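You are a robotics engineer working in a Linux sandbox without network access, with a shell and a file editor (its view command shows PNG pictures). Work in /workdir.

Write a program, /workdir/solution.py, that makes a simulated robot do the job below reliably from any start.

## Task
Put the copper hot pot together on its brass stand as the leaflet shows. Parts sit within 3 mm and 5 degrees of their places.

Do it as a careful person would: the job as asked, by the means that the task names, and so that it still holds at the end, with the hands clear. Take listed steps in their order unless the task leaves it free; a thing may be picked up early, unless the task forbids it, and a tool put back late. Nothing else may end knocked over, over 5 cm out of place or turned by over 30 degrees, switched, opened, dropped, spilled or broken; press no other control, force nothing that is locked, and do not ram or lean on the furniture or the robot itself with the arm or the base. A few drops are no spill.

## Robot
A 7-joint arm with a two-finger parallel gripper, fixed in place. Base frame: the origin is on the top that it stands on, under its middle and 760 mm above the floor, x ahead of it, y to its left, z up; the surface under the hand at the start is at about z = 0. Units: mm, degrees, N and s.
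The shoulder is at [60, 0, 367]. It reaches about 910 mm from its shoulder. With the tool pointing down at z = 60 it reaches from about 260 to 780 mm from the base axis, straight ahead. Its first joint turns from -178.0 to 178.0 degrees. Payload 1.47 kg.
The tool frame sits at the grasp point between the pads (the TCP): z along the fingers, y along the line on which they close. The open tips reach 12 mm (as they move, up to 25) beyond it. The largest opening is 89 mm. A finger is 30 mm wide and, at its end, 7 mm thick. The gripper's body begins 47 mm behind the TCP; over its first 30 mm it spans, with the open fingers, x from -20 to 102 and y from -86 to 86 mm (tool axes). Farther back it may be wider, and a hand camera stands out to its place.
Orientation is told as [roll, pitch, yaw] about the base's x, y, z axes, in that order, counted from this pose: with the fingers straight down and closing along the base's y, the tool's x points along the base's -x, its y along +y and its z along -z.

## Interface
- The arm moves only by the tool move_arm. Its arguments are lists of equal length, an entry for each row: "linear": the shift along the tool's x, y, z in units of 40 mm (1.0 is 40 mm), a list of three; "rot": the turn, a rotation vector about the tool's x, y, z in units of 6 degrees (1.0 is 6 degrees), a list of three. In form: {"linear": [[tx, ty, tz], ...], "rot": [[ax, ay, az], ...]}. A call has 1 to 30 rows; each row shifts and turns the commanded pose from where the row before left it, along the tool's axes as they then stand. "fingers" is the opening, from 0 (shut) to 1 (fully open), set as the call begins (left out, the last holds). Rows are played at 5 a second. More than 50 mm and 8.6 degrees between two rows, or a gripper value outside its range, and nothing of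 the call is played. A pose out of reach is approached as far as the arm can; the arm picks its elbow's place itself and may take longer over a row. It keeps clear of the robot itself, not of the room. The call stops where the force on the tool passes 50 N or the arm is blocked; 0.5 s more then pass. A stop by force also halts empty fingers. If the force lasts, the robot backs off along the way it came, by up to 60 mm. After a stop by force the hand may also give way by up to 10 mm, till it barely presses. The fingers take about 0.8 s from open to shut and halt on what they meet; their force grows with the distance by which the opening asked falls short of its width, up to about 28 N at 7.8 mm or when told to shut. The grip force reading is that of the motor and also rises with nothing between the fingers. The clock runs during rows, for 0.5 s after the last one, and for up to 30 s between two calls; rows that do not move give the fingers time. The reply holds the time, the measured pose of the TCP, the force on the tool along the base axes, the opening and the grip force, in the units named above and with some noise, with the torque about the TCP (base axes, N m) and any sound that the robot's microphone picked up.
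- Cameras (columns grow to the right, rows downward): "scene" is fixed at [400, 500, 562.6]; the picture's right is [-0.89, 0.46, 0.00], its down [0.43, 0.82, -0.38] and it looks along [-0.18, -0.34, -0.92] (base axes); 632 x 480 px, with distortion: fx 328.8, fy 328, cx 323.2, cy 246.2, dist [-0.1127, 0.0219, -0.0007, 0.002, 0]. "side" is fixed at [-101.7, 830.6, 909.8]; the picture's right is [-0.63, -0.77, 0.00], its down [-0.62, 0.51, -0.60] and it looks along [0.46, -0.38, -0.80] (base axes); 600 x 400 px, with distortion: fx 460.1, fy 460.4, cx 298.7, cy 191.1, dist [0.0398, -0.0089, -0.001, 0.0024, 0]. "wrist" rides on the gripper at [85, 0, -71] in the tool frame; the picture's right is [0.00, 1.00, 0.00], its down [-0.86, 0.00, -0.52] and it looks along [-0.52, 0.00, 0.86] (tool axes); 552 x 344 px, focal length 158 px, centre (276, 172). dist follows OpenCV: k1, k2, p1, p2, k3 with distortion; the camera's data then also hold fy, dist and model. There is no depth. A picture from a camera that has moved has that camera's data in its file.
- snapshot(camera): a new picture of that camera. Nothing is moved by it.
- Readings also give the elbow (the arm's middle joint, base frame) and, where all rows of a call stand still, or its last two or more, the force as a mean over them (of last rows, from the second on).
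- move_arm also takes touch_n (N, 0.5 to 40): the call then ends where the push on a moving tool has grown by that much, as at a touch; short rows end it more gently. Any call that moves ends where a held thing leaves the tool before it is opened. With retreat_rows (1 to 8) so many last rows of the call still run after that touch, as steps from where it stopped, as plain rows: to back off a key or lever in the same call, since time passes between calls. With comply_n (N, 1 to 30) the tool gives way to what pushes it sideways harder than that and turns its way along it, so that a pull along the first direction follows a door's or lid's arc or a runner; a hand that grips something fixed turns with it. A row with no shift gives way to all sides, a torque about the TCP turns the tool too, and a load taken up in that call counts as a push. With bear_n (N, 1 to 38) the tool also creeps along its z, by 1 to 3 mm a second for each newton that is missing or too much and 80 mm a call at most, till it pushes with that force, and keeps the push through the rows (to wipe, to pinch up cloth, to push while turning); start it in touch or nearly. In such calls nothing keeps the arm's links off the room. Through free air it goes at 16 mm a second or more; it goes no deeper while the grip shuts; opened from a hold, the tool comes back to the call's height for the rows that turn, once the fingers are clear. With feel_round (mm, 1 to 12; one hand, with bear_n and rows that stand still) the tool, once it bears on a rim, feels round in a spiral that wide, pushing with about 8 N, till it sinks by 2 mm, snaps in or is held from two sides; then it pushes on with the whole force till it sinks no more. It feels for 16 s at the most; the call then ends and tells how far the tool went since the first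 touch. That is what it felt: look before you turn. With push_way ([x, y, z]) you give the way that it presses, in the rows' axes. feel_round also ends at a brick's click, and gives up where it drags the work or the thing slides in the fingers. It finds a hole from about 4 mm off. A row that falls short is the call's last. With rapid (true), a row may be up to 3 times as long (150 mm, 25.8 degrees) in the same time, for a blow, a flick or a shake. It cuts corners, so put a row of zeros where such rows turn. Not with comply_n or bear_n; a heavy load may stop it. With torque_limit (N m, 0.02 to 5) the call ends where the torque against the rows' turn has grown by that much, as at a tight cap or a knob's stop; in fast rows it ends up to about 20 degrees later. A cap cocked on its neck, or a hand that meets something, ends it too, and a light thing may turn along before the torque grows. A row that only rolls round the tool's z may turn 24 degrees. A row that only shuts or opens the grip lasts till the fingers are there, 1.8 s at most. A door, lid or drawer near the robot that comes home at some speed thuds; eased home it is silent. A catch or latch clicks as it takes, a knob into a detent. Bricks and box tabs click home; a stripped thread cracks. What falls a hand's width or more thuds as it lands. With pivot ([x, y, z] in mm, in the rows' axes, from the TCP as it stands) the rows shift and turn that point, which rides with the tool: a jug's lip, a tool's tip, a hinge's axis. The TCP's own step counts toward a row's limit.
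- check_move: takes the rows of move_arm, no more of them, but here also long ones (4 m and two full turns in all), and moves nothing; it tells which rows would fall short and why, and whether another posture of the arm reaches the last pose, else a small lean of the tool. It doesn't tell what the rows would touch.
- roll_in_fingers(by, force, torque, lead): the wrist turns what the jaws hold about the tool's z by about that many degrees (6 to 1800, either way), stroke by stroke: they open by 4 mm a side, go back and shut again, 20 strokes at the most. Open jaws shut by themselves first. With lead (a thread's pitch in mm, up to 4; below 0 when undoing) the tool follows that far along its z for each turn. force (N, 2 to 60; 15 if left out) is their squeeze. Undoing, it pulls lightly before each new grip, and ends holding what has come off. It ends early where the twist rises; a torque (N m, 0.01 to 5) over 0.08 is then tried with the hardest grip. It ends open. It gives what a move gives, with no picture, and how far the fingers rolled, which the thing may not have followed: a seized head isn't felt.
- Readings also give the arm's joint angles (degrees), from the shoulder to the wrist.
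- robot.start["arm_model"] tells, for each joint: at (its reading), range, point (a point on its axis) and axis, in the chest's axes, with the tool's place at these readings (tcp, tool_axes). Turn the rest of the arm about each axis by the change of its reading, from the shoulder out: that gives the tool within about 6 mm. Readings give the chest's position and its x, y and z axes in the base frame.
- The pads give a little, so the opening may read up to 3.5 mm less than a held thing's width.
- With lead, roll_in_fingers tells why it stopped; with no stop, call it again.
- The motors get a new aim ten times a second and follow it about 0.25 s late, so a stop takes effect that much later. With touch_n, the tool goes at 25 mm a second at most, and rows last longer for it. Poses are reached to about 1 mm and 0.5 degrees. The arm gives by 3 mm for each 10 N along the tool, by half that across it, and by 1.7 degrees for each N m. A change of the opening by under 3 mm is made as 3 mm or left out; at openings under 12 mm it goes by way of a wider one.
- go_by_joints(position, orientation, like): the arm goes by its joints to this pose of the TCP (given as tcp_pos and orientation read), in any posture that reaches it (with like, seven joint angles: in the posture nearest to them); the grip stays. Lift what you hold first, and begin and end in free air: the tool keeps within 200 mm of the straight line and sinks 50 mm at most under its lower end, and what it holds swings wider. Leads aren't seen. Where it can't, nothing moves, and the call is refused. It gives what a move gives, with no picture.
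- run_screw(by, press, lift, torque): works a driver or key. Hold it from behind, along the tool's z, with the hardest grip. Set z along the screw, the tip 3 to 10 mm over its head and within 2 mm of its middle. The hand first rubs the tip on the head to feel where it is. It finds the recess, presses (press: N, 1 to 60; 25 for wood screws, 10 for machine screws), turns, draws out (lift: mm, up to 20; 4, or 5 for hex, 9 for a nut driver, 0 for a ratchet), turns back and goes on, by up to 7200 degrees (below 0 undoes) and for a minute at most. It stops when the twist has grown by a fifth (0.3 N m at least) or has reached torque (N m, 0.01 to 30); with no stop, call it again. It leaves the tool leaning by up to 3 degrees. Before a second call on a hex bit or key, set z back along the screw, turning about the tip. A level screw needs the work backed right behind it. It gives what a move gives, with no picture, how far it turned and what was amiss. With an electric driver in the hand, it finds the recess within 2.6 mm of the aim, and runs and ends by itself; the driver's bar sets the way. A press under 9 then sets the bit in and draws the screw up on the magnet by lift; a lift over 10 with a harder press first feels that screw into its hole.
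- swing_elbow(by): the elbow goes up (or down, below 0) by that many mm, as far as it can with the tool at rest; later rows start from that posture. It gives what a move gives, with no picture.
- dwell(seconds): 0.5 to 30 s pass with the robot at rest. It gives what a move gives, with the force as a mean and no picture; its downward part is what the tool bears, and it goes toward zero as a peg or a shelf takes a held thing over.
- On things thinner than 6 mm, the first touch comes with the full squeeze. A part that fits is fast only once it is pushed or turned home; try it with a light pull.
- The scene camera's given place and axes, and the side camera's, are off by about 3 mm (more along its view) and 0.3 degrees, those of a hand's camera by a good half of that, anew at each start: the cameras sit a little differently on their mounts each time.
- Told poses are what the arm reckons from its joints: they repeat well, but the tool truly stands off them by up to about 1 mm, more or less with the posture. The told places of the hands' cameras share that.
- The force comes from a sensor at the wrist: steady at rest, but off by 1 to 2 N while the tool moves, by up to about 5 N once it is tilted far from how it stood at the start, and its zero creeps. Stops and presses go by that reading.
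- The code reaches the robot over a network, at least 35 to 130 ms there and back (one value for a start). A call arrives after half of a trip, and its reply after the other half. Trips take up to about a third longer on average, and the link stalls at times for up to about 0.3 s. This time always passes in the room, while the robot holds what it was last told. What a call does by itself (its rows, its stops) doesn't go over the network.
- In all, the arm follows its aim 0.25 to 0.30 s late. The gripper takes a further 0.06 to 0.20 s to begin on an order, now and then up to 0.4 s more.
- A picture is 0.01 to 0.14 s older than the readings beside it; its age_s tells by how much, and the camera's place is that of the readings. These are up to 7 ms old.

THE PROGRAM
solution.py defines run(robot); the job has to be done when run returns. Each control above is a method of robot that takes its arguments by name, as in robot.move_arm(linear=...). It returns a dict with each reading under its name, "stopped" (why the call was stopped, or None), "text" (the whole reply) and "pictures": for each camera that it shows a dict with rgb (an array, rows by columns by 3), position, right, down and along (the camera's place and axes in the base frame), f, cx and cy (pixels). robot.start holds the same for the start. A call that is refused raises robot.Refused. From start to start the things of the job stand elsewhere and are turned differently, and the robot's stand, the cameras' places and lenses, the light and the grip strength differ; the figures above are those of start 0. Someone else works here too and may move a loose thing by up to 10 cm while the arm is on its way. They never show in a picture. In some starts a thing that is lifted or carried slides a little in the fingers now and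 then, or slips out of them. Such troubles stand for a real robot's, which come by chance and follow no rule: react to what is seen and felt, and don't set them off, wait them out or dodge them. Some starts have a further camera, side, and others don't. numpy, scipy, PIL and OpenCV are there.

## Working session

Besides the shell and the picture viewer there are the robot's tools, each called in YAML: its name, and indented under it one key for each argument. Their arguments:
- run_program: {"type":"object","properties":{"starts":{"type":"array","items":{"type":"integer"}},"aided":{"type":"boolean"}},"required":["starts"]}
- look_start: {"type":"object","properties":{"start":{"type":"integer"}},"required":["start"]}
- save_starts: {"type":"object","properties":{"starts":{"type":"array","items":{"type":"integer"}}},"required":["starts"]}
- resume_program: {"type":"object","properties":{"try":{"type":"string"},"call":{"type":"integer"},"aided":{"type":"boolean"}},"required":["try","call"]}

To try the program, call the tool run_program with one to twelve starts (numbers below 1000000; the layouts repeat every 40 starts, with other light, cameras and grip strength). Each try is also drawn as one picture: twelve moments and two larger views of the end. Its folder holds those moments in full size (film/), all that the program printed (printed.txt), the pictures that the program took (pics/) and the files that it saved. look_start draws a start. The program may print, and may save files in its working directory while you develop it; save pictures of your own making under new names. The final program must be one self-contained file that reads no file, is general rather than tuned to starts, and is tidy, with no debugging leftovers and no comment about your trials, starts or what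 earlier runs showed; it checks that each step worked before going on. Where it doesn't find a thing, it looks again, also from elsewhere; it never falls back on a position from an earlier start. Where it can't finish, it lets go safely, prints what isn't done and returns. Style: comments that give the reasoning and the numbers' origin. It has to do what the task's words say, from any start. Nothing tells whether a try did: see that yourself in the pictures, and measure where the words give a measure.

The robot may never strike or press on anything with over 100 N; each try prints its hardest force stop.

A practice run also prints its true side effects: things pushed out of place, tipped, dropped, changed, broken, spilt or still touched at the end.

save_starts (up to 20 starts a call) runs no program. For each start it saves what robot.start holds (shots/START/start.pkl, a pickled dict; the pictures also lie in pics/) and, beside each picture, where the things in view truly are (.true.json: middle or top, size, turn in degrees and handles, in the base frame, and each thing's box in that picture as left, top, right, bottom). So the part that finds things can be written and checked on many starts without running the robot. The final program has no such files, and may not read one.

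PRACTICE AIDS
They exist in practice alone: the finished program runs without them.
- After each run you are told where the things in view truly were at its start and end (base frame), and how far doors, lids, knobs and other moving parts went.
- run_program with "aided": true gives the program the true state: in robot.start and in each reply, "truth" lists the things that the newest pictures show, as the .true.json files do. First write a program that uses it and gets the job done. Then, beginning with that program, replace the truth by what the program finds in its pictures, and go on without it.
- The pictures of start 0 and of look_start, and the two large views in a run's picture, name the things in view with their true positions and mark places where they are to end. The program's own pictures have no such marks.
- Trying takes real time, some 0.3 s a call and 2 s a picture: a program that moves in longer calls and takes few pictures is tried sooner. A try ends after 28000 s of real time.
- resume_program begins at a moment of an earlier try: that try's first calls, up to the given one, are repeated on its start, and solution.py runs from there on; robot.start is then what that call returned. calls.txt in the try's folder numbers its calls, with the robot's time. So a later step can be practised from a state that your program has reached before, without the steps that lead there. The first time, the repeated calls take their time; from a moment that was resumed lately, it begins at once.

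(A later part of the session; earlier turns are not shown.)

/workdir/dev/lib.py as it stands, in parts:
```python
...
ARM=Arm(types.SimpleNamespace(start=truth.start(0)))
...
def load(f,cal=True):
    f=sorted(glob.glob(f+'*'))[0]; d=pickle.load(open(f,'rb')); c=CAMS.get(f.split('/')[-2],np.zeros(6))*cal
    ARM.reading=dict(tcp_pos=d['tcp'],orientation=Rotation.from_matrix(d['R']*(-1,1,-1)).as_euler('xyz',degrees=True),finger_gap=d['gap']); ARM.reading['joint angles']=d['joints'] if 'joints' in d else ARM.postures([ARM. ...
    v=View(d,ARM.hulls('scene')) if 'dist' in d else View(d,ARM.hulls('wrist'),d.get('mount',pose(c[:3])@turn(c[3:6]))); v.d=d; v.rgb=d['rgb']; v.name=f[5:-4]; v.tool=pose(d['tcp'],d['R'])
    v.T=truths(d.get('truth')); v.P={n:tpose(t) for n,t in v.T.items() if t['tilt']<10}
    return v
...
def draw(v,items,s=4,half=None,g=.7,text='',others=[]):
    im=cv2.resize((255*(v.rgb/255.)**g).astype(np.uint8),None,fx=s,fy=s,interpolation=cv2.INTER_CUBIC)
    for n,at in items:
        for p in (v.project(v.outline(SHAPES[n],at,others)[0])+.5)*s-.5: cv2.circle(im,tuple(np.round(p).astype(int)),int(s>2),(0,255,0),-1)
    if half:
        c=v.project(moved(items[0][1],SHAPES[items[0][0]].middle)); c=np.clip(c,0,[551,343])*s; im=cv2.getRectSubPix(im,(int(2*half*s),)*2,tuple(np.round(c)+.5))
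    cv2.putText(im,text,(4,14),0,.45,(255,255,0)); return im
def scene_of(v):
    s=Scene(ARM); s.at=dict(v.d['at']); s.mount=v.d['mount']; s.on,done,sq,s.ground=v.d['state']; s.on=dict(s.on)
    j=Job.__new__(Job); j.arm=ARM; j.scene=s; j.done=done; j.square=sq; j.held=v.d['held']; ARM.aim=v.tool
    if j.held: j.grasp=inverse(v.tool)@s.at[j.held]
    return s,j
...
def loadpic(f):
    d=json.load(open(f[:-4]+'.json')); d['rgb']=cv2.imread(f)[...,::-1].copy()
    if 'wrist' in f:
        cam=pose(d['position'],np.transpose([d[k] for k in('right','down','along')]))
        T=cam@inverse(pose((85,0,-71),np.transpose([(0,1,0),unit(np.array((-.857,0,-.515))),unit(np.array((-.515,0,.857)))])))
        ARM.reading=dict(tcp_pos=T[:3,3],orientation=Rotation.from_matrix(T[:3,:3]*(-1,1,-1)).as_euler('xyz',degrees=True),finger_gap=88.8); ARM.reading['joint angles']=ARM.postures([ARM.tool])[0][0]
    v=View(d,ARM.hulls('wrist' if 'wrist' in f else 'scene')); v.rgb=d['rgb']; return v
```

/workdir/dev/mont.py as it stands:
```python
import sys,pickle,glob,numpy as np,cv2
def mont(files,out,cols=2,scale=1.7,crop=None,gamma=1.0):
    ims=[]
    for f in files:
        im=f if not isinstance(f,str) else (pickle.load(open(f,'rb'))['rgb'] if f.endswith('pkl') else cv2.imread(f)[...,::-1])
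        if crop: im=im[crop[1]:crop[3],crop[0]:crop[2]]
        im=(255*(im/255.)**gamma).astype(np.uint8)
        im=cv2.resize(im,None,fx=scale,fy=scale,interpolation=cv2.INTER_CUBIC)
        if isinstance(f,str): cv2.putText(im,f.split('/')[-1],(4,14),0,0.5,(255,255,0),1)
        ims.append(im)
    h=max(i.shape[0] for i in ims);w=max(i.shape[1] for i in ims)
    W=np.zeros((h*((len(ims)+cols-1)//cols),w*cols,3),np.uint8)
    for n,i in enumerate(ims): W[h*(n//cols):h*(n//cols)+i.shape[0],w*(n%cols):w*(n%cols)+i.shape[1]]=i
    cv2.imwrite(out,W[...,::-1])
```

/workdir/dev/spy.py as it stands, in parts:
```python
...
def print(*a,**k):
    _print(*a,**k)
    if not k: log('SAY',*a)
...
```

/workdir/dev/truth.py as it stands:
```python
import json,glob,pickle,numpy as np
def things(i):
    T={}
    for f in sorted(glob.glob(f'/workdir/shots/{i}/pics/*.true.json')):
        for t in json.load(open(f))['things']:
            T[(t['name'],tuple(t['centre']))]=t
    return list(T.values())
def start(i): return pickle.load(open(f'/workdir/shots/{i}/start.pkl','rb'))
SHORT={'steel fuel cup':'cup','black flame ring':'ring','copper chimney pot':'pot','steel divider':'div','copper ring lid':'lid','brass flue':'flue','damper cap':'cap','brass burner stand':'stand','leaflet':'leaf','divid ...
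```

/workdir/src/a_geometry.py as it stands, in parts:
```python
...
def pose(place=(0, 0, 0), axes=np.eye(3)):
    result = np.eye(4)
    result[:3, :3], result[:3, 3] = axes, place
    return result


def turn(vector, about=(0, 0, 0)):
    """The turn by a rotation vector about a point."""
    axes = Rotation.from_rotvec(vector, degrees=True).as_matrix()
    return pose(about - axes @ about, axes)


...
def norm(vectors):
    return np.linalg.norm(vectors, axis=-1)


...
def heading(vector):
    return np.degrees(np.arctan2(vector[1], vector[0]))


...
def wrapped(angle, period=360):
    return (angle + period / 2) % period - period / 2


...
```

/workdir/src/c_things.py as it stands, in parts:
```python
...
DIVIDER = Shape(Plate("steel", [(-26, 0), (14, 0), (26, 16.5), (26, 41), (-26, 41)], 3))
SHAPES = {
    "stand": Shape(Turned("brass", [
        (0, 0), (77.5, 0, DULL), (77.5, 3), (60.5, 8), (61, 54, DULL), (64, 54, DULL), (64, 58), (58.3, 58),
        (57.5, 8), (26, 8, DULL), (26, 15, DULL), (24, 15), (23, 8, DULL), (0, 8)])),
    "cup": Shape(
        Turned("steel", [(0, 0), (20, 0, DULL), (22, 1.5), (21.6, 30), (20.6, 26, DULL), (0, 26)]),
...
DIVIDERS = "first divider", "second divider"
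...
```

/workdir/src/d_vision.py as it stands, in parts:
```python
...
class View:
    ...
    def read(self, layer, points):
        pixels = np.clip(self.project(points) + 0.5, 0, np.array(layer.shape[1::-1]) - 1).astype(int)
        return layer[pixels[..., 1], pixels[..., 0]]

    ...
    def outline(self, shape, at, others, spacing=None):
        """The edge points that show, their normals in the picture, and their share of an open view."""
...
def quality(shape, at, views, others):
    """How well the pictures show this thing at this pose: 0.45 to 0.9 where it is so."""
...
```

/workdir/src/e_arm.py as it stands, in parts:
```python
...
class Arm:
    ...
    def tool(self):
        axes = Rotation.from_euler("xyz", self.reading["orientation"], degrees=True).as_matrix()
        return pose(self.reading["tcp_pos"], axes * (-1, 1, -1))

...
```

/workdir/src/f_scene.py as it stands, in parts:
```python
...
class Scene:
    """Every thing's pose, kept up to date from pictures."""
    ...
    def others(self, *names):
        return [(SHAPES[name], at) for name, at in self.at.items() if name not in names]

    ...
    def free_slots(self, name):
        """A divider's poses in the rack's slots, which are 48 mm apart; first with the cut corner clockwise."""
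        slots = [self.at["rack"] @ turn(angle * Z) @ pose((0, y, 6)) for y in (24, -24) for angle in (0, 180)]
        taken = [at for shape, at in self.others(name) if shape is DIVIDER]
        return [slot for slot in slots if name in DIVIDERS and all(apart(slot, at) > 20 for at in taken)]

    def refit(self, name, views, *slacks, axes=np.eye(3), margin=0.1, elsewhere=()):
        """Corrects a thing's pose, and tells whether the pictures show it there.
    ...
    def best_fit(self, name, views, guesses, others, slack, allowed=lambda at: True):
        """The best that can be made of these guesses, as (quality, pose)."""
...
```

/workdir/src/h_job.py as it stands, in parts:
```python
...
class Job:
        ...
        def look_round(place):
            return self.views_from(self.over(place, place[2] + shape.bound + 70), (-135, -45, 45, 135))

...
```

```bash
cd /workdir && cat src/d_vision.py; cat dev/mk.sh; cat dev/spy.py
```

```text
# ------------------------------------------------------------------ seeing
# A thing is found by its colour, and then placed exactly by laying the edges of its shape
# on those of the picture. `others` is always a list of (shape, pose) that may hide it.

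COLOURS = ["brass", "copper", "pink", "wood", "black", "paper", "steel", "glint"]


def ramp(value, zero, one):
    return np.clip((value - zero) / (one - zero), 0, 1)


def surroundings(layer):
    return cv2.resize(ndimage.median_filter(layer[::6, ::6], 15), layer.shape[::-1])


def likeness(rgb):
    """How much each pixel looks like each of the COLOURS, by ratios that shade doesn't change.

    The bounds lie between the clusters that the materials form under all the lights.
    """
    red, green, blue = cv2.split(np.log(cv2.GaussianBlur(rgb, (0, 0), 1) + 12))
    a, b, bright, white = red - green, green - blue, red - np.median(red), np.minimum(red, blue)
    # Black iron has nearly the table's hue, so it is told by being less green than the table round it.
    table = surroundings(np.where(b > -0.05, -0.35, a))
    pink = ramp(a, 0.05, 0.2) * ramp(b, -0.05, -0.15)
    grey = ramp(a, -0.25, -0.15) * ramp(a, 0.15, 0.08) * ramp(b, 0.1, 0.03)
    return np.dstack([
        ramp(b - a, 0.1, 0.25) * ramp(b, -0.1, 0.05),
        ramp(a - b, 0, 0.08) * ramp(a, 0.03, 0.18) * ramp(b, -0.15, -0.03),
        pink,
        ramp(abs(b - a - 0.06), 0.2, 0.1) * ramp(b, -0.05, 0.03) * ramp(a, 0.3, 0.23),
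        ramp(a - table, 0.03, 0.12) * ramp(b, 0.1, 0) * ramp(a, 0.3, 0.15) * ramp(bright, 0.6, 0.3),
        grey * ramp(bright, 0.3, 0.6),
        1 - 2 * pink,  # steel mirrors any colour, but is never mistaken for the fuel
        (grey * ramp(bright, 0, 0.3) + ramp(white - surroundings(white), 0.03, 0.2)) / 2])  # steel that faces up


class View:
    """A picture made ready for matching. The hulls are sets of points round what the robot hides in it."""

    def __init__(self, picture, hulls, mount=pose()):
        self.told = pose(picture["position"], np.transpose([picture[k] for k in ("right", "down", "along")]))
        self.focal = np.array([picture["f"], picture.get("fy", picture["f"])])
        self.centre, self.lens = np.array([picture["cx"], picture["cy"]]) - 0.5, picture.get("dist")
        self.remount(mount)
        rgb = np.asarray(picture["rgb"], np.float32)
        self.colours = likeness(rgb)
        # Brightness and two colour contrasts, as logarithms so that edges in shade count as much as those in light.
        opposed = np.float32([[0.33, 0.34, 0.33], [0.7, 0, -0.7], [0.5, -1, 0.5]])
        self.image = np.log(cv2.GaussianBlur(rgb, (0, 0), 0.6) + 40) @ opposed.T
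        # Each pixel's edge direction as a doubled angle: of length 1 on a clear edge and 0 in the grain.
        down, right = np.gradient(self.image, axis=(0, 1))
        xx, xy, yy = (cv2.GaussianBlur(p.sum(2), (0, 0), 0.8) for p in (right * right, right * down, down * down))
        self.slant = np.dstack([xx - yy, 2 * xy]) / (xx + yy + 3 * np.median(xx + yy))[..., None]
        self.broad_slant = cv2.GaussianBlur(self.slant, (0, 0), 1.5)
        self.open = np.zeros(rgb.shape[:2], bool)
        self.open[3:-3, 3:-3] = True
        for hull in hulls:
            self.open &= ~self.cover(hull)

    def remount(self, mount):
        self.camera = self.told @ mount
        self.eye = self.camera[:3, 3]

    def project(self, points):
        seen = (points - self.eye) @ self.camera[:3, :3]
        flat = seen[..., :2] / np.maximum(seen[..., 2:], 1)
        if self.lens is not None:
            k1, k2, p1, p2, k3 = self.lens
            square = np.minimum((flat ** 2).sum(-1, keepdims=True), 2.5)  # the model folds back beyond the picture
            flat = (flat * (1 + square * (k1 + square * (k2 + square * k3)))
                    + 2 * flat * np.clip(flat @ (p2, p1), -0.1, 0.1)[..., None] + square * (p2, p1))
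        return flat * self.focal + self.centre

    def cover(self, points):
        """The pixels within the points' hull, and two more all round."""
        mask = np.zeros(self.open.shape, np.uint8)
        points = points[(points - self.eye) @ self.camera[:3, 2] > 10]
        if len(points):
            cv2.fillConvexPoly(mask, cv2.convexHull(self.project(points).round().astype(np.int32)), 1)
        return cv2.dilate(mask, np.ones((5, 5))) > 0

    def read(self, layer, points):
        pixels = np.clip(self.project(points) + 0.5, 0, np.array(layer.shape[1::-1]) - 1).astype(int)
        return layer[pixels[..., 1], pixels[..., 0]]

    def clear(self, points, things):
        """Which points have a line of sight to the camera past these things."""
        clear, ahead = np.ones(len(points), bool), unit(self.eye - points)
        for shape, at in things:
            middle = moved(at, shape.middle) - points
            close = clear & (norm(np.cross(ahead, middle)) < shape.bound)
            steps = np.arange(-shape.bound, shape.bound, 2) + (ahead * middle).sum(1)[close, None]
            rays = points[close, None] + ahead[close, None] * np.maximum(steps, 1.5)[..., None]
            clear[close] = shape.distance(at, rays, 1).min(1) > -0.5
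        return clear

    def outline(self, shape, at, others, spacing=None):
        """The edge points that show, their normals in the picture, and their share of an open view."""
        pixel = norm(moved(at, shape.middle) - self.eye) / self.focal[0]
        points, directions = shape.edges(at, self.eye, spacing or max(min(2 * pixel, 4), shape.bound / 20))
        keep = self.clear(points, [(shape, at)])
        count = keep.sum()
        keep &= self.read(self.open, points)
        keep[keep] = self.clear(points[keep], others)
        return points[keep], self.normals(points[keep], directions[keep]), keep.sum() / (count + 1)

    def normals(self, points, directions):
        return unit(self.project(points + 0.1 * directions) - self.project(points))[..., ::-1] * (1, -1)

    def agreement(self, slant, points, normals):
        """1 where the picture has an edge with this normal at each point, 0 for chance."""
        x, y = np.moveaxis(normals, -1, 0)
        doubled = np.stack([x * x - y * y, 2 * x * y], -1)
        return (self.read(slant, points) * doubled).sum((-1, -2)) / (x.shape[-1] + 1)

    def nearest_edges(self, points, normals, reach):
        """For each point the best edge within reach along its normal, to a part of a pixel, and its weight."""
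        pixels, steps = self.project(points), np.arange(-reach - 1, reach + 1.1, 0.25)
        lines = (pixels[:, None] + normals[:, None] * steps[:, None]).astype(np.float32)
        values = cv2.remap(self.image, lines, None, cv2.INTER_CUBIC, borderMode=cv2.BORDER_REPLICATE)
        slope, steps = norm(values[:, 4:] - values[:, :-4]), steps[3:-3]
        before, here, after = slope[:, :-2], slope[:, 1:-1], slope[:, 2:]
        merit = (here > before) * (here >= after) * here * np.exp(-(steps / reach) ** 2)
        best = np.arange(len(points)), merit.argmax(1)
        before, here, after = before[best], here[best], after[best]
        offset = steps[best[1]] + 0.125 * np.clip((before - after) / (before - 2 * here + after - 1e-9), -1, 1)
        weight = (merit[best] > 0) * here ** 2 / (here ** 2 + 0.06 ** 2)  # a step of under 6 % may be grain
        return pixels + normals * offset[:, None], weight

    def without(self, things):
        """This view with only the edges that these things don't account for."""
        known, rest = np.zeros_like(self.slant), copy.copy(self)
        for shape, at in things:
            points, normals, _ = self.outline(shape, at, things, 2)
            for pixel, (x, y) in zip(self.project(points).round().astype(int), normals):
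                cv2.circle(known, pixel, 2, (x * x - y * y, 2 * x * y), -1)
        rest.slant = self.slant * ((self.slant * known).sum(2, keepdims=True) < 0.5)
        rest.broad_slant = cv2.GaussianBlur(rest.slant, (0, 0), 1.5)
        return rest

    def other_colours(self, things):
        """The colours that these things don't account for; nothing of the leaflet's drawings counts."""
        layers = self.colours * self.open[..., None]
        for shape, at in things:
            for solid in shape.solids:
                layer = slice(None) if solid.colour == "paper" else COLOURS.index(solid.colour)
                layers[self.cover(moved(at @ solid.at, solid.skin[::5])), layer] = 0
        return layers


def quality(shape, at, views, others):
    """How well the pictures show this thing at this pose: 0.45 to 0.9 where it is so."""
    total = weight = 0
    skin, colours = moved(at, shape.skin[shape.sample]), shape.colours[shape.sample]
    lit = shape.distance(at, skin + 3 * Z) > -0.7  # an underside, like the leaflet's back, is too dark to tell
    for view in views:
        points, normals, share = view.outline(shape, at, others)
        facing = shape.distance(at, skin + 4 * unit(view.eye - skin)) > 1  # a grazing view shows no colour
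        seen = lit & facing & view.read(view.open, skin) & view.clear(skin, [(shape, at)] + others)
        telling = seen & (colours != "steel")
        if share > 0.2 and seen.any():
            alike = view.read(view.colours, skin)[np.arange(len(skin)), [COLOURS.index(c) for c in colours]]
            colour = alike[telling if telling.sum() > 10 else seen].mean()
            total += share * view.agreement(view.slant, points, normals) * ramp(colour, 0, 0.5)
            weight += share
    return total / max(weight, 0.5)  # less than half an outline is weaker proof


def align(sightings, y, reaches):
    """Lays outlines on the pictures' edges, which it seeks within each of the reaches in turn.

    sightings(y) lists (view, shape, pose, others) for the unknowns y. These are counted in their
    own expected spread, so that what the pictures don't tell goes to zero.
    """
    for reach in reaches:
        marks = []
        for index, (view, shape, at, others) in enumerate(sightings(y)):
            points, normals, _ = view.outline(shape, at, others)
            if len(points):
                marks.append((index, moved(inverse(at), points), normals, *view.nearest_edges(points, normals, reach)))
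        if not marks:
            break

        def misfit(y):
            now = sightings(y)
            return np.concatenate([((now[i][0].project(moved(now[i][2], own)) - found) * normals).sum(1)
                                   for i, own, normals, found, _ in marks])

        errors, change, ones = misfit(y), 0 * y, np.eye(len(y))
        slopes = np.array([(misfit(y + 0.01 * step) - errors) / 0.01 for step in ones])
        for trust in np.geomspace(reach, reach / 4, 5):  # far-off edges count for less and less
            weights = np.concatenate([m[4] for m in marks]) / (1 + ((errors + change @ slopes) / trust) ** 2)
            change = -np.linalg.solve(slopes * weights @ slopes.T + ones, slopes @ (weights * errors) + y)
        y = y + change
    return y


def fit(shape, at, views, others, slack, axes=np.eye(3), trials=1200):
    """The pose near `at` that suits the pictures best; slack is how far it may shift and turn in these axes."""
    spread, y = np.kron(np.eye(2), axes) * slack, np.zeros(6)

    def placed(y):
        return nudged(at, spread @ y, moved(at, shape.middle))

    for scale in 1, 0.3:  # a coarse and a finer scatter of poses bring it within the 3 pixels that align reaches
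        steps = scale * np.r_[[0 * y], np.random.default_rng(0).uniform(-1, 1, (trials, 6))]
        shifts, turns = np.split(steps @ spread.T, 2, axis=1)
        turns = Rotation.from_rotvec(-turns, degrees=True).as_matrix()
        middle, merit = moved(placed(y), shape.middle), -0.003 * norm(steps)
        for view in views:
            points, normals, share = view.outline(shape, placed(y), others)
            points = (few(points, 120) - middle) @ turns + middle + shifts[:, None]
            merit += share * view.agreement(view.broad_slant if scale == 1 else view.slant, points, few(normals, 120))
        y = y + steps[merit.argmax()]
    return placed(align(lambda y: [(view, shape, placed(y), others) for view in views], y, (3, 2, 1.5)))


def face(shape, at, views, others):
    """Turns the pot or the lid about its axis to where its handles or knobs are seen; leaves other things."""
    if not shape.fittings:
        return at
    others = others + [(shape.body, at)]
    return max((at @ turn(angle * Z) for angle in range(-90, 90, 3)),
               key=lambda choice: quality(shape.fittings, choice, views, others))


def peaks(merit, shape, stances, places, count):
    """The best few poses of a table of merits by place and stance, none close to a better one."""
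    best = []
    while len(best) < count and merit.max(initial=0) > 0.1:
        i, j = np.unravel_index(merit.argmax(), merit.shape)
        best.append(pose(places[i]) @ stances[j])
        alike = [norm(turn_between(stance, stances[j])) < 40 for stance in stances]
        merit[np.ix_(norm(places - places[i]) < 0.4 * shape.bound, alike)] = 0
    return best


def guess_by_colour(shape, stances, places, views, others):
    """Of each stance shifted to each place, those with most of the thing's colour on it and least round it."""
    skin, colours = shape.skin[shape.sample], shape.colours[shape.sample]
    colour = next(solid.colour for solid in shape.solids if solid.colour != "steel")
    skin, sizes = skin[colours == colour][:50], (1, 1.7)  # the skin itself, and blown up to lie beside the thing
    if colour == "paper":  # drawings cover much of the sheet, so it is told by its white margin
        skin, sizes = few(shape.edges(pose(), Z, 30)[0], 50), (0.88, 1.15)
    layers = [(view, view.other_colours(others)[..., COLOURS.index(colour)]) for view in views]
    middles = places + moved(stances[0], skin.mean(0))
    places = places[sum(view.read(cv2.blur(layer, (15, 15)), middles) for view, layer in layers) > 0.15]
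    merit = np.zeros((len(places), len(stances)))
    for j, stance in enumerate(stances):
        for sign, size in zip((1, -1), sizes):
            points = places[:, None] + moved(stance, size * skin + (1 - size) * skin.mean(0))
            merit[:, j] += sign * sum(view.read(layer, points).mean(-1) for view, layer in layers)
    return peaks(merit, shape, stances, places, 8)


def guess_by_edges(shape, stances, places, views, others):
    """Of each stance shifted to each place, those that lie best on edges and have the thing's colour on top. Slow."""
    merit = np.zeros((len(places), len(stances)))
    colour = COLOURS.index(shape.solids[0].colour.replace("steel", "glint"))
    tiles = (places - places.min(0)) // (3 * shape.bound)  # within a tile the thing looks much the same
    tops = [few(shape.top(stance), 12) for stance in stances]
    for view in views:
        slant, shown = view.broad_slant, view.clear(places + shape.bound * Z, others)
        for tile in np.unique(tiles[shown], axis=0):
            within = shown & (tiles == tile).all(1)
            centre, some = places[within].mean(0), places[within, None]
            for j, stance in enumerate(stances):
                points, normals, share = view.outline(shape.body, pose(centre) @ stance, [])
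                merit[within, j] += (share * view.agreement(slant, few(points, 50) - centre + some, few(normals, 50))
                                     * (0.5 + view.read(view.colours[..., colour], tops[j] + some).mean(1)))
    return peaks(merit, shape, stances, places, 10)


def edge_heading(views, inside, roughly):
    """The heading of the table's edge that lies to the right when one looks roughly along it from inside."""
    headings = roughly + np.arange(-40, 40, 0.5)
    ahead = toward(headings)[:, None, None]
    lines = inside + np.cross(ahead, Z) * np.arange(90, 450, 4)[:, None, None]  # from just beyond the stand's foot
    points = lines + ahead * np.arange(-400, 400, 20)[:, None]
    merit = sum(view.agreement(view.broad_slant * view.open[..., None], points, view.normals(points, ahead))
                for view in views)
    return headings[merit.max(1).argmax()]


#!/bin/bash
# mk.sh [only] [drop] [rows] [seed] [tries]
cd /workdir; cat src/*.py dev/spy.py > solution.py
if [ -n "$1" ]; then cat dev/drop.py >> solution.py
echo "_ONLY=[n for n in STEPS if any(k in n for k in '$1'.split(','))]; _DROP=[n for n in STEPS if any(k in n for k in '$2'.split(','))]; _ROWS=($3); _SEED=${4:-0}; TRIES=${5:-6}" >> solution.py; fi
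python -m py_compile solution.py


# ---- development wrapper: logs and saves, changes nothing
import pickle,sys,time,traceback
np.set_printoptions(precision=1,suppress=True,linewidth=200)
_L=open('log.txt','w'); _S=dict(n=0,T=None)
def log(*a): print(f"[{_S['n']-1:03d} t{_S['arm'].reading['time']:.0f} c{_S.get('c',0)}]",*a,file=_L,flush=True)
def _wrap(cls,name,after):
    f=getattr(cls,name) if isinstance(cls,type) else cls[name]
    def g(*a,**k):
        pre=dict(_S['scene'].at) if 'scene' in _S else None
        r=f(*a,**k); after(r,pre,*a,**k); return r
    setattr(cls,name,g) if isinstance(cls,type) else cls.__setitem__(name,g)
def _d(a,b): return f"{(b-a)[:3,3]} {turn_between(a,b)}"
def _p(a): return 'None' if a is None else f"{a[:3,3]} yaw {heading(a[:,0]):.1f} tilt {tilt(a):.1f}"
_wrap(Scene,'__init__',lambda r,pre,s,arm:_S.update(scene=s,arm=arm))
_wrap(Job,'__init__',lambda r,pre,s,robot:_S.update(job=s))
_wrap(globals(),'quality',lambda r,pre,*a:_S.setdefault('q',[]).append(round(float(r),2)))
_wrap(globals(),'fit',lambda r,pre,*a,**k:_S.setdefault('f',[]).append((a[1],r)))
_wrap(Scene,'refit',lambda r,pre,s,n,*a,**k:log('refit',n,r,_S['q'][1-len(a)-len(k.get('elsewhere',())):],_d(pre[n],s.at[n]) if r else _d(*_S['f'][-1])))
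_wrap(Scene,'best_fit',lambda r,pre,s,n,*a,**k:log('search',n,round(r[0],2),_p(r[1])))
_wrap(Scene,'calibrate',lambda r,pre,s,*a:log('mount',s.mount[:3,3],turn_between(pose(),s.mount)*10,'stand',_p(s.at['stand'])))
_wrap(globals(),'best_move',lambda r,pre,arm,s,n,*a:log('move',n,round(r.cost,1),r.width,r.hold is not None and (f"lean {np.degrees(np.arcsin(r.hold[2,0])):.0f}",arm.postures([s.at[n]@r.hold,r.goal@r.hold])[0][:,6].round().tolist(),_p(r.goal))))
_wrap(Job,'lower',lambda r,pre,s,*a,**k:log('lower',s.held,round(r,1),s.arm.reading['force'],s.arm.reading['stopped'] is not None,'gap',s.arm.gap,'off',(inverse(s.arm.tool)@(s.scene.at[s.held]-a[0]))[:2,3]))
_wrap(Job,'take',lambda r,pre,s,n,m:log('take',n,r,'q',_S['q'][-1],'gap',s.arm.gap,s.arm.reading['force']))
_wrap(Job,'feel_grasp',lambda r,pre,s,*a:log('felt',s.grasp[:3,3],tilt(s.grasp)))
def _base(r,pre,s,v):
    b=STEPS[s.held].base; at=s.scene.at[b]; o=s.scene.others(b); p=fit(SHAPES[b],at,[v],o,(2,2,0,0,0,0)); log('  base',b,round(v.outline(SHAPES[b],at,o)[2],2),round(quality(SHAPES[b],p,[v],o),2),(inverse(s.arm.tool)@(p-at))[:3,3])
_NM={'cup':'fuel cup','ring':'flame ring','pot':'chimney pot','lid':'ring lid','flue':'flue','cap':'damper','first divider':'steel divider','second divider':'steel divider'}
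def _true(s,n):
    ts=[t for t in _S['T'] or [] if _NM[n] in t['name']]
    if not ts: return ''
    t=min(ts,key=lambda t:norm(t['centre']-s.scene.middle(n))); return f"true-bel {(t['centre']-s.scene.middle(n))@s.arm.tool[:3,:3]} tilt {t['tilt']} yaw {t['yaw']:.0f}"
_wrap(Scene,'refresh',lambda r,pre,s,*a:_S['job'].held and log('HOVER',_S['job'].held,_true(_S['job'],_S['job'].held)))
_wrap(Job,'take',lambda r,pre,s,n,m:r and log('  grasp',s.grasp[:3,3],_true(s,n)))
_wrap(Job,'check',lambda r,pre,s,n:log('CHECK',n,r,_d(s.seat_like(n,s.scene.at[n]),s.scene.at[n]),_true(s,n),round(heading(s.scene.at[n][:,0]),1)))
class _R:
    def __init__(s,r): s.r=r; s.start=r.start; s.Refused=r.Refused
    def __getattr__(s,n):
        def g(**k):
            r=getattr(s.r,n)(**k); _S['c']=_S.get('c',0)+1
            if r.get('stopped') and 'as was asked' not in r['stopped']: log('STOP',r['stopped'],r['tcp_pos'],r['force'])
            if n=='snapshot':
                a=_S['arm']; d=dict(r['pictures'][k['camera']]); j=_S['job']; _S['T']=r.get('truth')
                d.update(tcp=a.tool[:3,3],R=a.tool[:3,:3],truth=r.get('truth'),gap=a.gap,joints=a.reading['joint angles'],mount=_S['scene'].mount,at=dict(_S['scene'].at),held=j.held,call=_S['c'],state=(dict(j.scene.on),list(j.done),j.square,getattr(j.scene,'ground',None)))
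                who=[f.name for f in traceback.extract_stack() if f.name not in('g','h','look','views_from','<listcomp>')][-1]
                pickle.dump(d,open(f"v_{_S['n']:03d}_{who}.pkl",'wb')); _S['n']+=1
            return r
        return g
_run=run; _print=print
def print(*a,**k):
    _print(*a,**k)
    if not k: log('SAY',*a)
def run(robot):
    t=time.process_time(); _run(_R(robot)); log('cpu',time.process_time()-t)
_wrap(globals(),'righting_move',lambda r,pre,arm,s,n,*a:log('right',n,round(r.cost,1),r.hold is not None and (180-tilt(s.at[n]@r.hold).round(),180-tilt(r.goal@r.hold).round(),arm.postures([s.at[n]@r.hold,r.goal@r.hold])[0][:,4:].round().tolist(),_p(r.goal))))
_find=Job.find
def _find2(s,n):
    t=time.process_time()
    try: _find(s,n)
    finally: log('FIND',n,_p(s.scene.at[n]),_true(s,n),'cpu',round(time.process_time()-t))
Job.find=_find2
_wrap(globals(),'dragging_move',lambda r,pre,arm,s,n:log('drag',n,round(r.cost,1),r.hold is not None and (180-tilt(s.at[n]@r.hold).round(),(r.goal-s.at[n])[:3,3])))
```

```bash
cd /workdir && cat > /tmp/a316.py <<'E'
exec(open('/workdir/dev/lib.py').read())
d='runs/034_start316/pics/'
V={n:loadpic(d+f'{n}_wrist.png') for n in ['193','196','202','204','209','213','216','219']}
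s=Scene(ARM); s.at['rack']=pose((599,315,0))@turn(147*Z)
s.at['stand']=pose((601,112,0)); s.at['flue']=pose((495,276,0))
n='second divider'
views=[V[k] for k in ['209','213','216','219']]
print('rack q',quality(SHAPES['rack'],s.at['rack'],views,s.others('rack')))
for sl in s.free_slots(n):
    m,at=s.best_fit(n,views,[sl],s.others(n),(1.5,1.5,.5,0,0,1.5)); print(sl[:3,3],heading(sl[:,0]).round(),round(m,2),at[:3,3],[round(quality(DIVIDER,at,[v],s.others(n)),2) for v in views],[round(v.outline(DIVIDER,at,s.others(n))[2],2) for v in views])
sl=[x for x in s.free_slots(n) if norm(x[:2,3]-(585,295))<10 and abs(wrapped(heading(x[:,0])-147))<20][0]
ims=[draw(v,[(n,sl)],s=3,half=55,text=k,others=s.others(n)) for k,v in V.items()]
cv2.imwrite('/tmp/m.png',np.vstack([np.hstack(ims[:4]),np.hstack(ims[4:])])[...,::-1])
E
python3 /tmp/a316.py
```

```text
rack q 0.5868662138695295
[585.93 294.87   6.  ] 147.0 0.35 [584.42 293.64   5.34] [np.float64(0.54), np.float64(0.2), np.float64(0.27), np.float64(0.38)] [np.float64(0.74), np.float64(0.72), np.float64(0.7), np.float64(0.72)]
[612.07 335.13   6.  ] -33.0 0.08 [613.27 334.14   5.48] [np.float64(0.21), np.float64(-0.01), np.float64(-0.05), np.float64(0.16)] [np.float64(0.72), np.float64(0.74), np.float64(0.75), np.float64(0.75)]
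[612.07 335.13   6.  ] 147.0 0.13 [608.56 333.74   6.27] [np.float64(0.2), np.float64(-0.05), np.float64(-0.07), np.float64(0.41)] [np.float64(0.74), np.float64(0.72), np.float64(0.72), np.float64(0.77)]
[585.93 294.87   6.  ] -33.0 0.38 [583.48 292.7    5.98] [np.float64(0.49), np.float64(0.2), np.float64(0.34), np.float64(0.53)] [np.float64(0.71), np.float64(0.75), np.float64(0.76), np.float64(0.72)]
```

View /tmp/m.png

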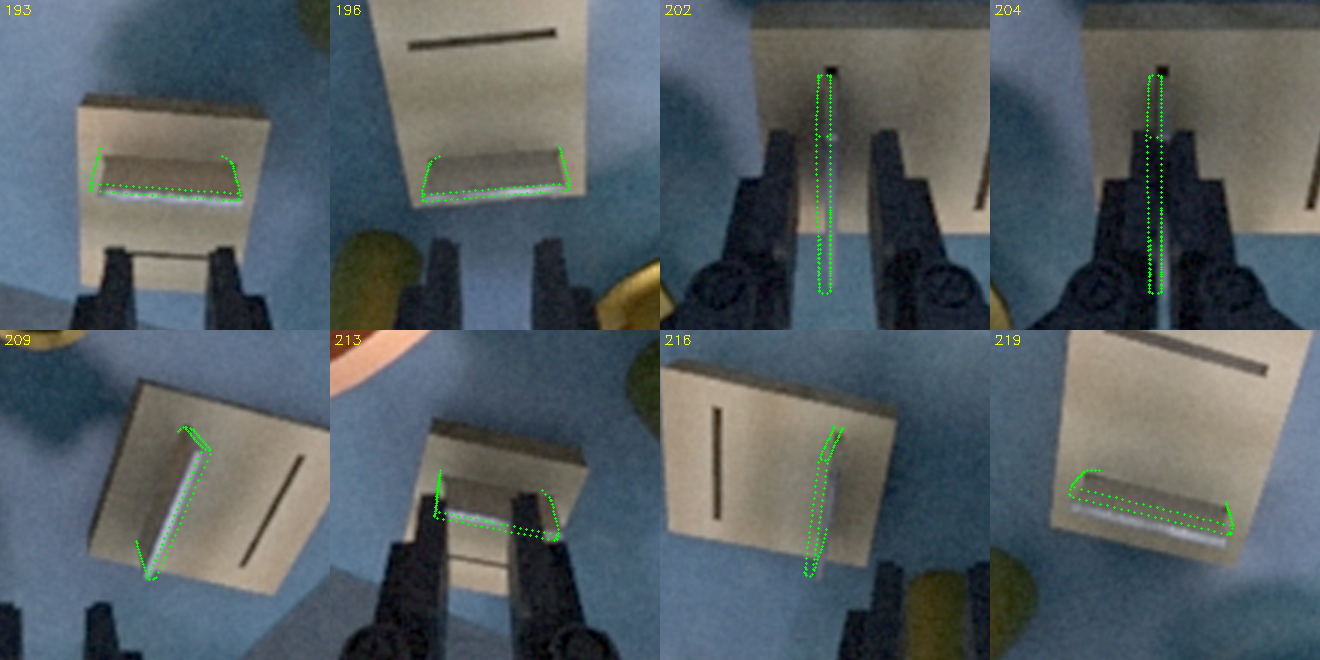

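```bash
cd /workdir && cat dev/drop.py; cat dev/ed.py; cat src/e_arm.py; ls runs | grep -c .; du -sh runs; df -h /workdir | tail -1
```

```text
# ---- development harness: lets parts go in mid-carry, to practise the recovery
_g0=_R.__getattr__
def _g1(s,n):
    g=_g0(s,n)
    def h(**k):
        j=_S.get('job'); rng=_S.setdefault('rng',np.random.default_rng([_SEED,int(s.start['pictures']['wrist']['rgb'].sum())]))
        if _ROWS!=(0,0) and n=='move_arm' and j.held in _DROP and 'fingers' not in k and len(k['linear'])>6:
            _DROP.remove(j.held); N=len(k['linear']); r=int(rng.integers(_ROWS[0],min(_ROWS[1],N-3)+1)) if _ROWS[0]>=0 else N+int(rng.integers(*_ROWS))
            g(linear=k['linear'][:r],rot=k['rot'][:r])
            g(linear=k['linear'][r:r+3],rot=k['rot'][r:r+3],fingers=(_S['arm'].gap+5)/89)
            o=dict(g(linear=[[0,0,0]],rot=[[0,0,0]])); o['stopped']='stopped in row 1: the held thing left the tool; x'; log('INJECT',j.held,r,N,o['tcp_pos']); return o
        return g(**k)
    return h
_R.__getattr__=_g1
_fp=Job.fit_part
def _fp2(s,n):
    if n not in _ONLY: return
    try: _fp(s,n)
    except Stuck as e:
        print('FAILED',e)
        _ONLY[:]=[k for k in _ONLY if STEPS[k].base!=n]
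Job.fit_part=_fp2
_ins=Job.insert
def _ins2(s,goal):
    n=s.held
    if _ROWS!=(0,0) or n not in _DROP: return _ins(s,goal)
    _DROP.remove(n); sh=SHAPES[n]
    G=np.array([p@sh.grounded(hand(a,{'flue':48}.get(n,64))@s.grasp) for p in free_spots(s.arm,s.scene,n,6) for a in ANY])
    G=np.array([raised(g,8) for g in G]); c=awkwardness(s.arm,s.scene,n,G@inverse(s.grasp),round(s.arm.gap)); log('INJECT topple',n,c.min())
    t=G[c.argmin()]@inverse(s.grasp); s.travel(t); s.creep(t); s.release(); raise Setback('toppled')
Job.insert=_ins2
import glob
def sub(f,a,b):
    f=glob.glob(f'/workdir/src/{f}_*.py')[0] if len(f)==1 else f
    s=open(f).read(); assert a in s,(f,a); open(f,'w').write(s.replace(a,b))
def block(f,a,b,new):
    f=glob.glob(f'/workdir/src/{f}_*.py')[0] if len(f)==1 else f
    s=open(f).read(); i=s.index(a); j=s.index(b,i+1) if b else len(s); open(f,'w').write(s[:i]+new+s[j:])
# ------------------------------------------------------------------ moving

BALL = unit(np.array([p for p in grid(*[range(-2, 3)] * 3) if abs(p).max() == 2]))


class Setback(Exception):
    """A step didn't work; the text says what was seen or felt."""


class Stuck(Exception):
    """The job can't go on; the text says why."""


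def hand(azimuth, lean=0):
    """The tool's axes with the camera's side toward the azimuth, and the fingers leaning that way."""
    return turn(azimuth * Z) @ turn(-lean * Y) @ turn(180 * X)


def between(a, b, step, turn_step):
    """Poses on the straight way from a (left out) to b."""
    change = np.r_[b[:3, 3] - a[:3, 3], turn_between(a, b)]
    count = int(max(norm(change[:3]) / step, norm(change[3:]) / turn_step)) + 1
    return [nudged(a, change * (i + 1) / count, a[:3, 3]) for i in range(count)]


class Arm:
    """Moves the tool through poses in the base frame, and knows what the joints allow."""

    def __init__(self, robot):
        self.robot, self.reading = robot, robot.start
        model, chest = robot.start["arm_model"], np.array(robot.start["chest position"])
        self.zero, self.axes, self.pivots = np.array(model["at"]), np.array(model["axis"]), model["point"] + chest
        self.end = pose(model["tcp"] + chest, np.transpose(model["tool_axes"]))
        self.foot = self.pivots[0] * (1, 1, 0)
        self.limits = np.array(model["range"]) + (12, -12)  # a reserve, as the arm picks its own elbow
        self.limits[3] = 42, 175  # the elbow: short of stretched, where it whips round

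    @property
    def tool(self):
        axes = Rotation.from_euler("xyz", self.reading["orientation"], degrees=True).as_matrix()
        return pose(self.reading["tcp_pos"], axes * (-1, 1, -1))

    @property
    def gap(self):
        return self.reading["finger_gap"]

    @property
    def holding(self):
        return self.gap > 1.5 and "left the tool" not in str(self.reading["stopped"])  # half a divider's thickness

    def azimuth(self, place):
        return heading(place - self.foot)

    def links(self, angles):
        """For rows of joint angles: the tool's poses, and each joint's point and axis."""
        frames, points, axes = np.tile(np.eye(4), (len(angles), 1, 1)), [], []
        for pivot, axis, change in zip(self.pivots, self.axes, (angles - self.zero).T):
            points.append(frames[:, :3, :3] @ pivot + frames[:, :3, 3])
            axes.append(frames[:, :3, :3] @ axis)
            turns = Rotation.from_rotvec(np.outer(change, axis), degrees=True).as_matrix()
            frames[:, :3, :3] = frames[:, :3, :3] @ turns
            frames[:, :3, 3] = points[-1] - frames[:, :3, :3] @ pivot
        return frames @ self.end, np.stack(points, 1), np.stack(axes, 1)

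    def postures(self, tools):
        """Joint angles with the elbow up for each tool pose, and whether they reach it."""
        tools = np.array(tools)
        first = heading((tools[:, :3, 3] - self.foot).T)
        angles = np.tile([0.0, 20, 0, 110, 0, 45, 0], (len(tools), 1))
        angles[:, 0], angles[:, 6] = first, wrapped(first - 90 - heading(tools[:, :3, 1].T))
        for _ in range(30):
            now, points, axes = self.links(angles)
            twist = Rotation.from_matrix(tools[:, :3, :3] @ now[:, :3, :3].transpose(0, 2, 1)).as_rotvec()
            error = np.c_[tools[:, :3, 3] - now[:, :3, 3], 200 * twist]  # a turn counts as at a hand's length
            effect = np.dstack([np.cross(axes, now[:, None, :3, 3] - points), 200 * axes])
            effect[:, 2] = 0  # the third joint would swing the elbow sideways
            damped = effect @ effect.transpose(0, 2, 1) + 20 * np.eye(7)
            step = np.linalg.solve(damped, effect @ error[..., None])[..., 0]
            angles += np.degrees(step / np.maximum(1, abs(step).max(1, keepdims=True) / 0.3))
            if norm(error).max() < 0.5:
                break
        return angles, (norm(error) < 0.5) & ((angles > self.limits[:, 0]) & (angles < self.limits[:, 1])).all(1)

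    def underside(self, angles):
        """For rows of joint angles, points under the forearm and the wrist, taken as 60 mm in radius."""
        joints = self.links(angles)[1]
        middles = np.concatenate([np.linspace(joints[:, 3], joints[:, 4], 6, axis=1), joints[:, 6:]], 1)
        return (middles[:, :, None] + 60 * BALL[BALL[:, 2] <= 0]).reshape(len(angles), -1, 3)

    def hulls(self, camera):
        """Sets of points round the pieces of the robot that a camera sees."""
        if camera == "wrist":  # the fingers, and the gripper's body across the foot of the picture
            blocks = hand_blocks(self.gap)[0] + [[(-20, 28, -200, 200, -47), (-20, 28, -200, 200, -80)]]
            return [moved(self.tool, np.concatenate([grid(s[:2], s[2:4], s[4:]) for s in block])) for block in blocks]
        joints = [*self.links(np.array([self.reading["joint angles"]]))[1][0], self.tool[:3, 3]]
        return [np.r_[a + 80 * BALL, b + 80 * BALL] for a, b in zip([self.foot] + joints, joints)]

    def play(self, poses, **options):
        """Runs through the poses, one a row. Tells whether a touch ended it; any other stop is a Setback."""
        poses = [*poses, poses[-1]]  # a row at rest lets the arm settle
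        while poses:  # each call starts from the measured pose, so that no error adds up
            poses = between(self.tool, poses[0], 45, 8) + poses[1:]  # a row may have 50 mm and 8.6 degrees
            some, poses = [self.tool] + poses[:30], poses[30:]
            steps = [inverse(a) @ b for a, b in zip(some, some[1:])]
            self.reading = self.robot.move_arm(linear=[(s[:3, 3] / 40).tolist() for s in steps],
                                               rot=[(turn_between(pose(), s) / 6).tolist() for s in steps], **options)
            stopped = self.reading["stopped"]
            if stopped and "as was asked" in stopped:
                return True
            if stopped or (apart(self.tool, some[-1]) > 10 and "bear_n" not in options):
                raise Setback((stopped or "the arm fell short").split(": ", 1)[-1].split(";")[0])
        return False

    def go(self, *way, step=25, **options):
        """Goes straight from pose to pose, in rows of at most `step` mm and 7.5 degrees."""
        fine = [p for a, b in zip((self.tool,) + way, way) for p in between(a, b, step / 5, 1.5)]
        rows = [self.tool]
        for now, following in zip(fine, fine[1:]):
            if apart(rows[-1], following) > step or norm(turn_between(rows[-1], following)) > 7.5:
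                rows.append(now)
        return self.play(rows[1:] + fine[-1:], **options)

    def press(self, poses, force, **options):
        """Pushes straight down, at first at rest so that the force builds up, and then through the poses."""
        poses = [self.tool] * 8 + few(poses[::-1], 21)[::-1]  # one call, as the next would undo its creep
        self.play(poses, bear_n=force, push_way=(-self.tool[2, :3]).tolist(), **options)

    def fingers(self, gap):
        self.play([self.tool], fingers=min(gap / OPEN, 1))

    def raise_elbow(self):
        """The elbow drifts to one side as the hand turns, but the plans count on it being at its highest."""
        if norm(self.links(self.postures([self.tool])[0])[1][0, 3] - self.reading["elbow"]) > 50:
            with contextlib.suppress(self.robot.Refused):
                self.reading = self.robot.swing_elbow(by=200)

    def swing_to(self, goal):
        """Goes by the joints, which also brings the elbow up. Only for use high above everything."""
        orientation = Rotation.from_matrix(goal[:3, :3] * (-1, 1, -1)).as_euler("xyz", degrees=True)
        try:
            self.reading = self.robot.go_by_joints(position=goal[:3, 3].tolist(), orientation=orientation.tolist(),
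                                                   like=self.postures([goal])[0][0].tolist())
            self.play([self.tool])
        except self.robot.Refused:
            self.go(goal)


168
9.1G	runs
/dev/vda        252G   11G   71G  14% /
```

```bash
cd /workdir && cat > /tmp/empty.py <<'E'
exec(open('/workdir/dev/lib.py').read())
# quality of EMPTY rack slots in all four-view search rounds on record
import re
from multiprocessing import Pool
def one(d):
    out=[]
    fs=sorted(glob.glob(d+'/v_*look_round.pkl'))
    for i in range(0,len(fs)-3,4):
        views=[load(f) for f in fs[i:i+4]]
        s,j=scene_of(views[0])
        for n in DIVIDERS:
            if s.on.get(n)=='rack': continue
            c=np.mean([v.tool[:3,3] for v in views],0)
            for sl in s.free_slots(n):
                dist=norm((sl[:3,3]-c)[:2])
                if dist<260:
                    m,at=s.best_fit(n,views,[sl],s.others(n),(1.5,1.5,.5,0,0,1.5))
                    out.append((round(float(m),2),round(dist),fs[i][5:-15]))
            break
    return out
ds=[d for d in sorted(glob.glob('runs/02[4-9]*')+glob.glob('runs/03*')) if glob.glob(d+'/v_*look_round.pkl')]
with Pool(6) as p: R=sum(p.map(one,ds),[])
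R.sort(reverse=True); print(len(R)); print(*R[:25],sep='\n')
E
timeout 560 python3 /tmp/empty.py
```

```text
212
(0.75, 194, '031_start215/v_049')
(0.72, 204, '031_start215/v_089')
(0.72, 187, '031_start215/v_207')
(0.72, 187, '031_start215/v_195')
(0.71, 193, '031_start215/v_177')
(0.71, 187, '031_start215/v_207')
(0.71, 187, '031_start215/v_195')
(0.71, 186, '031_start215/v_213')
(0.7, 204, '031_start215/v_089')
(0.7, 193, '031_start215/v_177')
(0.7, 190, '031_start215/v_183')
(0.7, 158, '031_start215/v_135')
(0.7, 143, '031_start215/v_145')
(0.69, 205, '031_start215/v_093')
(0.69, 199, '031_start215/v_141')
(0.69, 198, '031_start215/v_155')
(0.69, 190, '031_start215/v_183')
(0.69, 189, '031_start215/v_189')
(0.69, 187, '031_start215/v_201')
(0.69, 186, '031_start215/v_213')
(0.69, 155, '031_start215/v_121')
(0.68, 206, '031_start215/v_099')
(0.68, 203, '031_start215/v_127')
(0.68, 194, '031_start215/v_049')
(0.68, 189, '031_start215/v_189')
```

```bash
cd /workdir && sed -i "s/^R.sort.*/R.sort(reverse=True); E=[r for r in R if '031_start215' not in r[2]]; print(len(E)); print(*E[:14],sep='\\\\n'); print([r[:2] for r in R if '031_start215' in r[2]])/" /tmp/empty.py && sed -i "s#runs/02\[4-9\]\*#runs/0[12]*#" /tmp/empty.py && python3 - <<'E'
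s=open('/tmp/empty.py').read()
s=s.replace("""        views=[load(f) for f in fs[i:i+4]]
        s,j=scene_of(views[0])""","""        try:
            views=[load(f) for f in fs[i:i+4]]
            s,j=scene_of(views[0])
        except Exception: continue""")
open('/tmp/empty.py','w').write(s)
E
timeout 570 python3 /tmp/empty.py
```

```text
84
(0.39, 167, '031_start218/v_065')
(0.36, 167, '031_start218/v_065')
(0.33, 112, '029_start106/v_056')
(0.3, 165, '028_start42/v_047')
(0.28, 259, '032_start215/v_055')
(0.28, 165, '028_start42/v_047')
(0.28, 112, '029_start106/v_056')
(0.26, 259, '032_start215/v_055')
(0.23, 166, '031_start218/v_065')
(0.23, 112, '028_start45/v_123')
(0.23, 58, '028_start45/v_133')
(0.22, 112, '028_start45/v_123')
(0.22, 58, '028_start45/v_133')
(0.2, 125, '032_start238/v_080')
[(0.75, 194), (0.72, 204), (0.72, 187), (0.72, 187), (0.71, 193), (0.71, 187), (0.71, 187), (0.71, 186), (0.7, 204), (0.7, 193), (0.7, 190), (0.7, 158), (0.7, 143), (0.69, 205), (0.69, 199), (0.69, 198), (0.69, 190), (0.69, 189), (0.69, 187), (0.69, 186), (0.69, 155), (0.68, 206), (0.68, 203), (0.68, 194), (0.68, 189), (0.68, 187), (0.68, 158), (0.68, 156), (0.66, 205), (0.66, 143), (0.64, 206), (0.64, 134), (0.63, 198), (0.63, 156), (0.63, 155), (0.62, 221), (0.62, 206), (0.62, 206), (0.62, 203), (0.61, 199), (0.61, 134), (0.59, 213), (0.58, 24), (0.57, 24), (0.56, 225), (0.55, 1), (0.55, 1), (0.54, 221), (0.53, 213), (0.48, 225), (0.33, 48), (0.32, 190), (0.32, 48), (0.29, 240), (0.27, 240), (0.27, 191), (0.27, 190), (0.27, 187), (0.26, 199), (0.26, 192), (0.25, 238), (0.24, 25), (0.23, 211), (0.23, 207), (0.23, 199), (0.23, 183), (0.23, 180), (0.23, 25), (0.22, 252), (0.22, 237), (0.22, 211), (0.22, 182), (0.22, 174), (0.21, 238), (0.21, 235), (0.21, 207), (0.21, 187), (0.21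, 180), (0.21, 174), (0.21, 173), (0.2, 237), (0.2, 192), (0.2, 191), (0.2, 178), (0.2, 176), (0.2, 176), (0.2, 174), (0.2, 173), (0.2, 173), (0.19, 178), (0.19, 174), (0.19, 173), (0.19, 117), (0.18, 235), (0.18, 202), (0.18, 183), (0.18, 182), (0.17, 253), (0.17, 202), (0.17, 117), (0.16, 252), (0.16, 131), (0.14, 194), (0.14, 149), (0.14, 131), (0.12, 148), (0.11, 253), (0.11, 251), (0.11, 151), (0.1, 194), (0.08, 245), (0.07, 245), (0.07, 151), (0.07, 149), (0.04, 148), (0.0, 256), (0.0, 256), (0.0, 255), (0.0, 255), (0.0, 253), (0.0, 253), (0.0, 253), (0.0, 253), (0.0, 253), (0.0, 253), (0.0, 251), (0.0, 251), (0.0, 251)]
```

```bash
cd /workdir && cat > /tmp/empty2.py <<'E'
exec(open('/workdir/dev/lib.py').read())
from multiprocessing import Pool
def one(d):
    out=[]
    fs=sorted(glob.glob(d+'/v_*_take.pkl'))
    for a,b in zip(fs,fs[1:]):
        A=pickle.load(open(a,'rb')); B=pickle.load(open(b,'rb'))
        on,done=A['state'][:2]
        if on.get('second divider')=='rack' and 'first divider' in done and A['tcp'][2]>90 and B['tcp'][2]>90 and norm(A['tcp']-B['tcp'])<10:
            views=[load(a),load(b)]; s,j=scene_of(views[0]); n='second divider'
            s.refit('rack',views,(12,12,1,0,0,8))
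            full=s.best_fit(n,views,[s.at[n]],s.others(n),(1.5,1.5,.5,0,0,1.5))[0]
            n='first divider'
            emp=max(s.best_fit(n,views,[sl],s.others(n),(1.5,1.5,.5,0,0,1.5))[0] for sl in s.free_slots(n))
            out.append((round(float(full),2),round(float(emp),2),d[5:]))
    return out
ds=sorted(glob.glob('runs/029*')+glob.glob('runs/03[12]*'))
with Pool(6) as p: R=sum(p.map(one,ds),[])
print(sorted(r[0] for r in R)); print(sorted(r[1] for r in R))
E
timeout 570 python3 /tmp/empty2.py; grep -n -i -A12 "rack" src/c_things.py | head -60
```

```text
[0.55, 0.55, 0.56, 0.57, 0.57, 0.57, 0.6, 0.61, 0.62, 0.62, 0.62, 0.63, 0.63, 0.64, 0.64, 0.64, 0.64, 0.65, 0.65, 0.66, 0.66, 0.66, 0.67, 0.67, 0.67, 0.67, 0.67, 0.68, 0.68, 0.68, 0.69, 0.69, 0.69, 0.7, 0.71, 0.71]
[0.14, 0.17, 0.21, 0.23, 0.23, 0.23, 0.24, 0.25, 0.25, 0.27, 0.28, 0.3, 0.31, 0.31, 0.31, 0.31, 0.36, 0.37, 0.38, 0.38, 0.38, 0.39, 0.39, 0.39, 0.39, 0.41, 0.41, 0.42, 0.42, 0.43, 0.44, 0.44, 0.44, 0.45, 0.46, 0.47]
44:    "rack": Shape(box("wood", -37.5, 37.5, -45, 45, 0, 18)),
45-    "leaflet": Shape(Plate("paper", [(-97, 1), (-94, 0), (58, 264), (55, 265)], 420, turn(90 * Z))),
46-    "pedestal": Shape(box("black", -150, 145, -140, 235, 0, 100)),  # the plate that the arm stands on
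47-}
48-
49-# A grip: the width there, how low on the part the fingers may reach, and how much higher than
50-# that a leaning pad's edge may cross the part's axis (a third of the band that can be held).
51-Grip = collections.namedtuple("Grip", "width low rise")
52-# A step of the leaflet: what the part goes on, where on that, how deep it goes in, after what turn
53-# it looks the same again, and its grips, the best first.
54-Step = collections.namedtuple("Step", "base seat depth period grips")
55-ROUND = 15  # a round part is tried at every 15 degrees
56-ANY = range(0, 360, ROUND)
```

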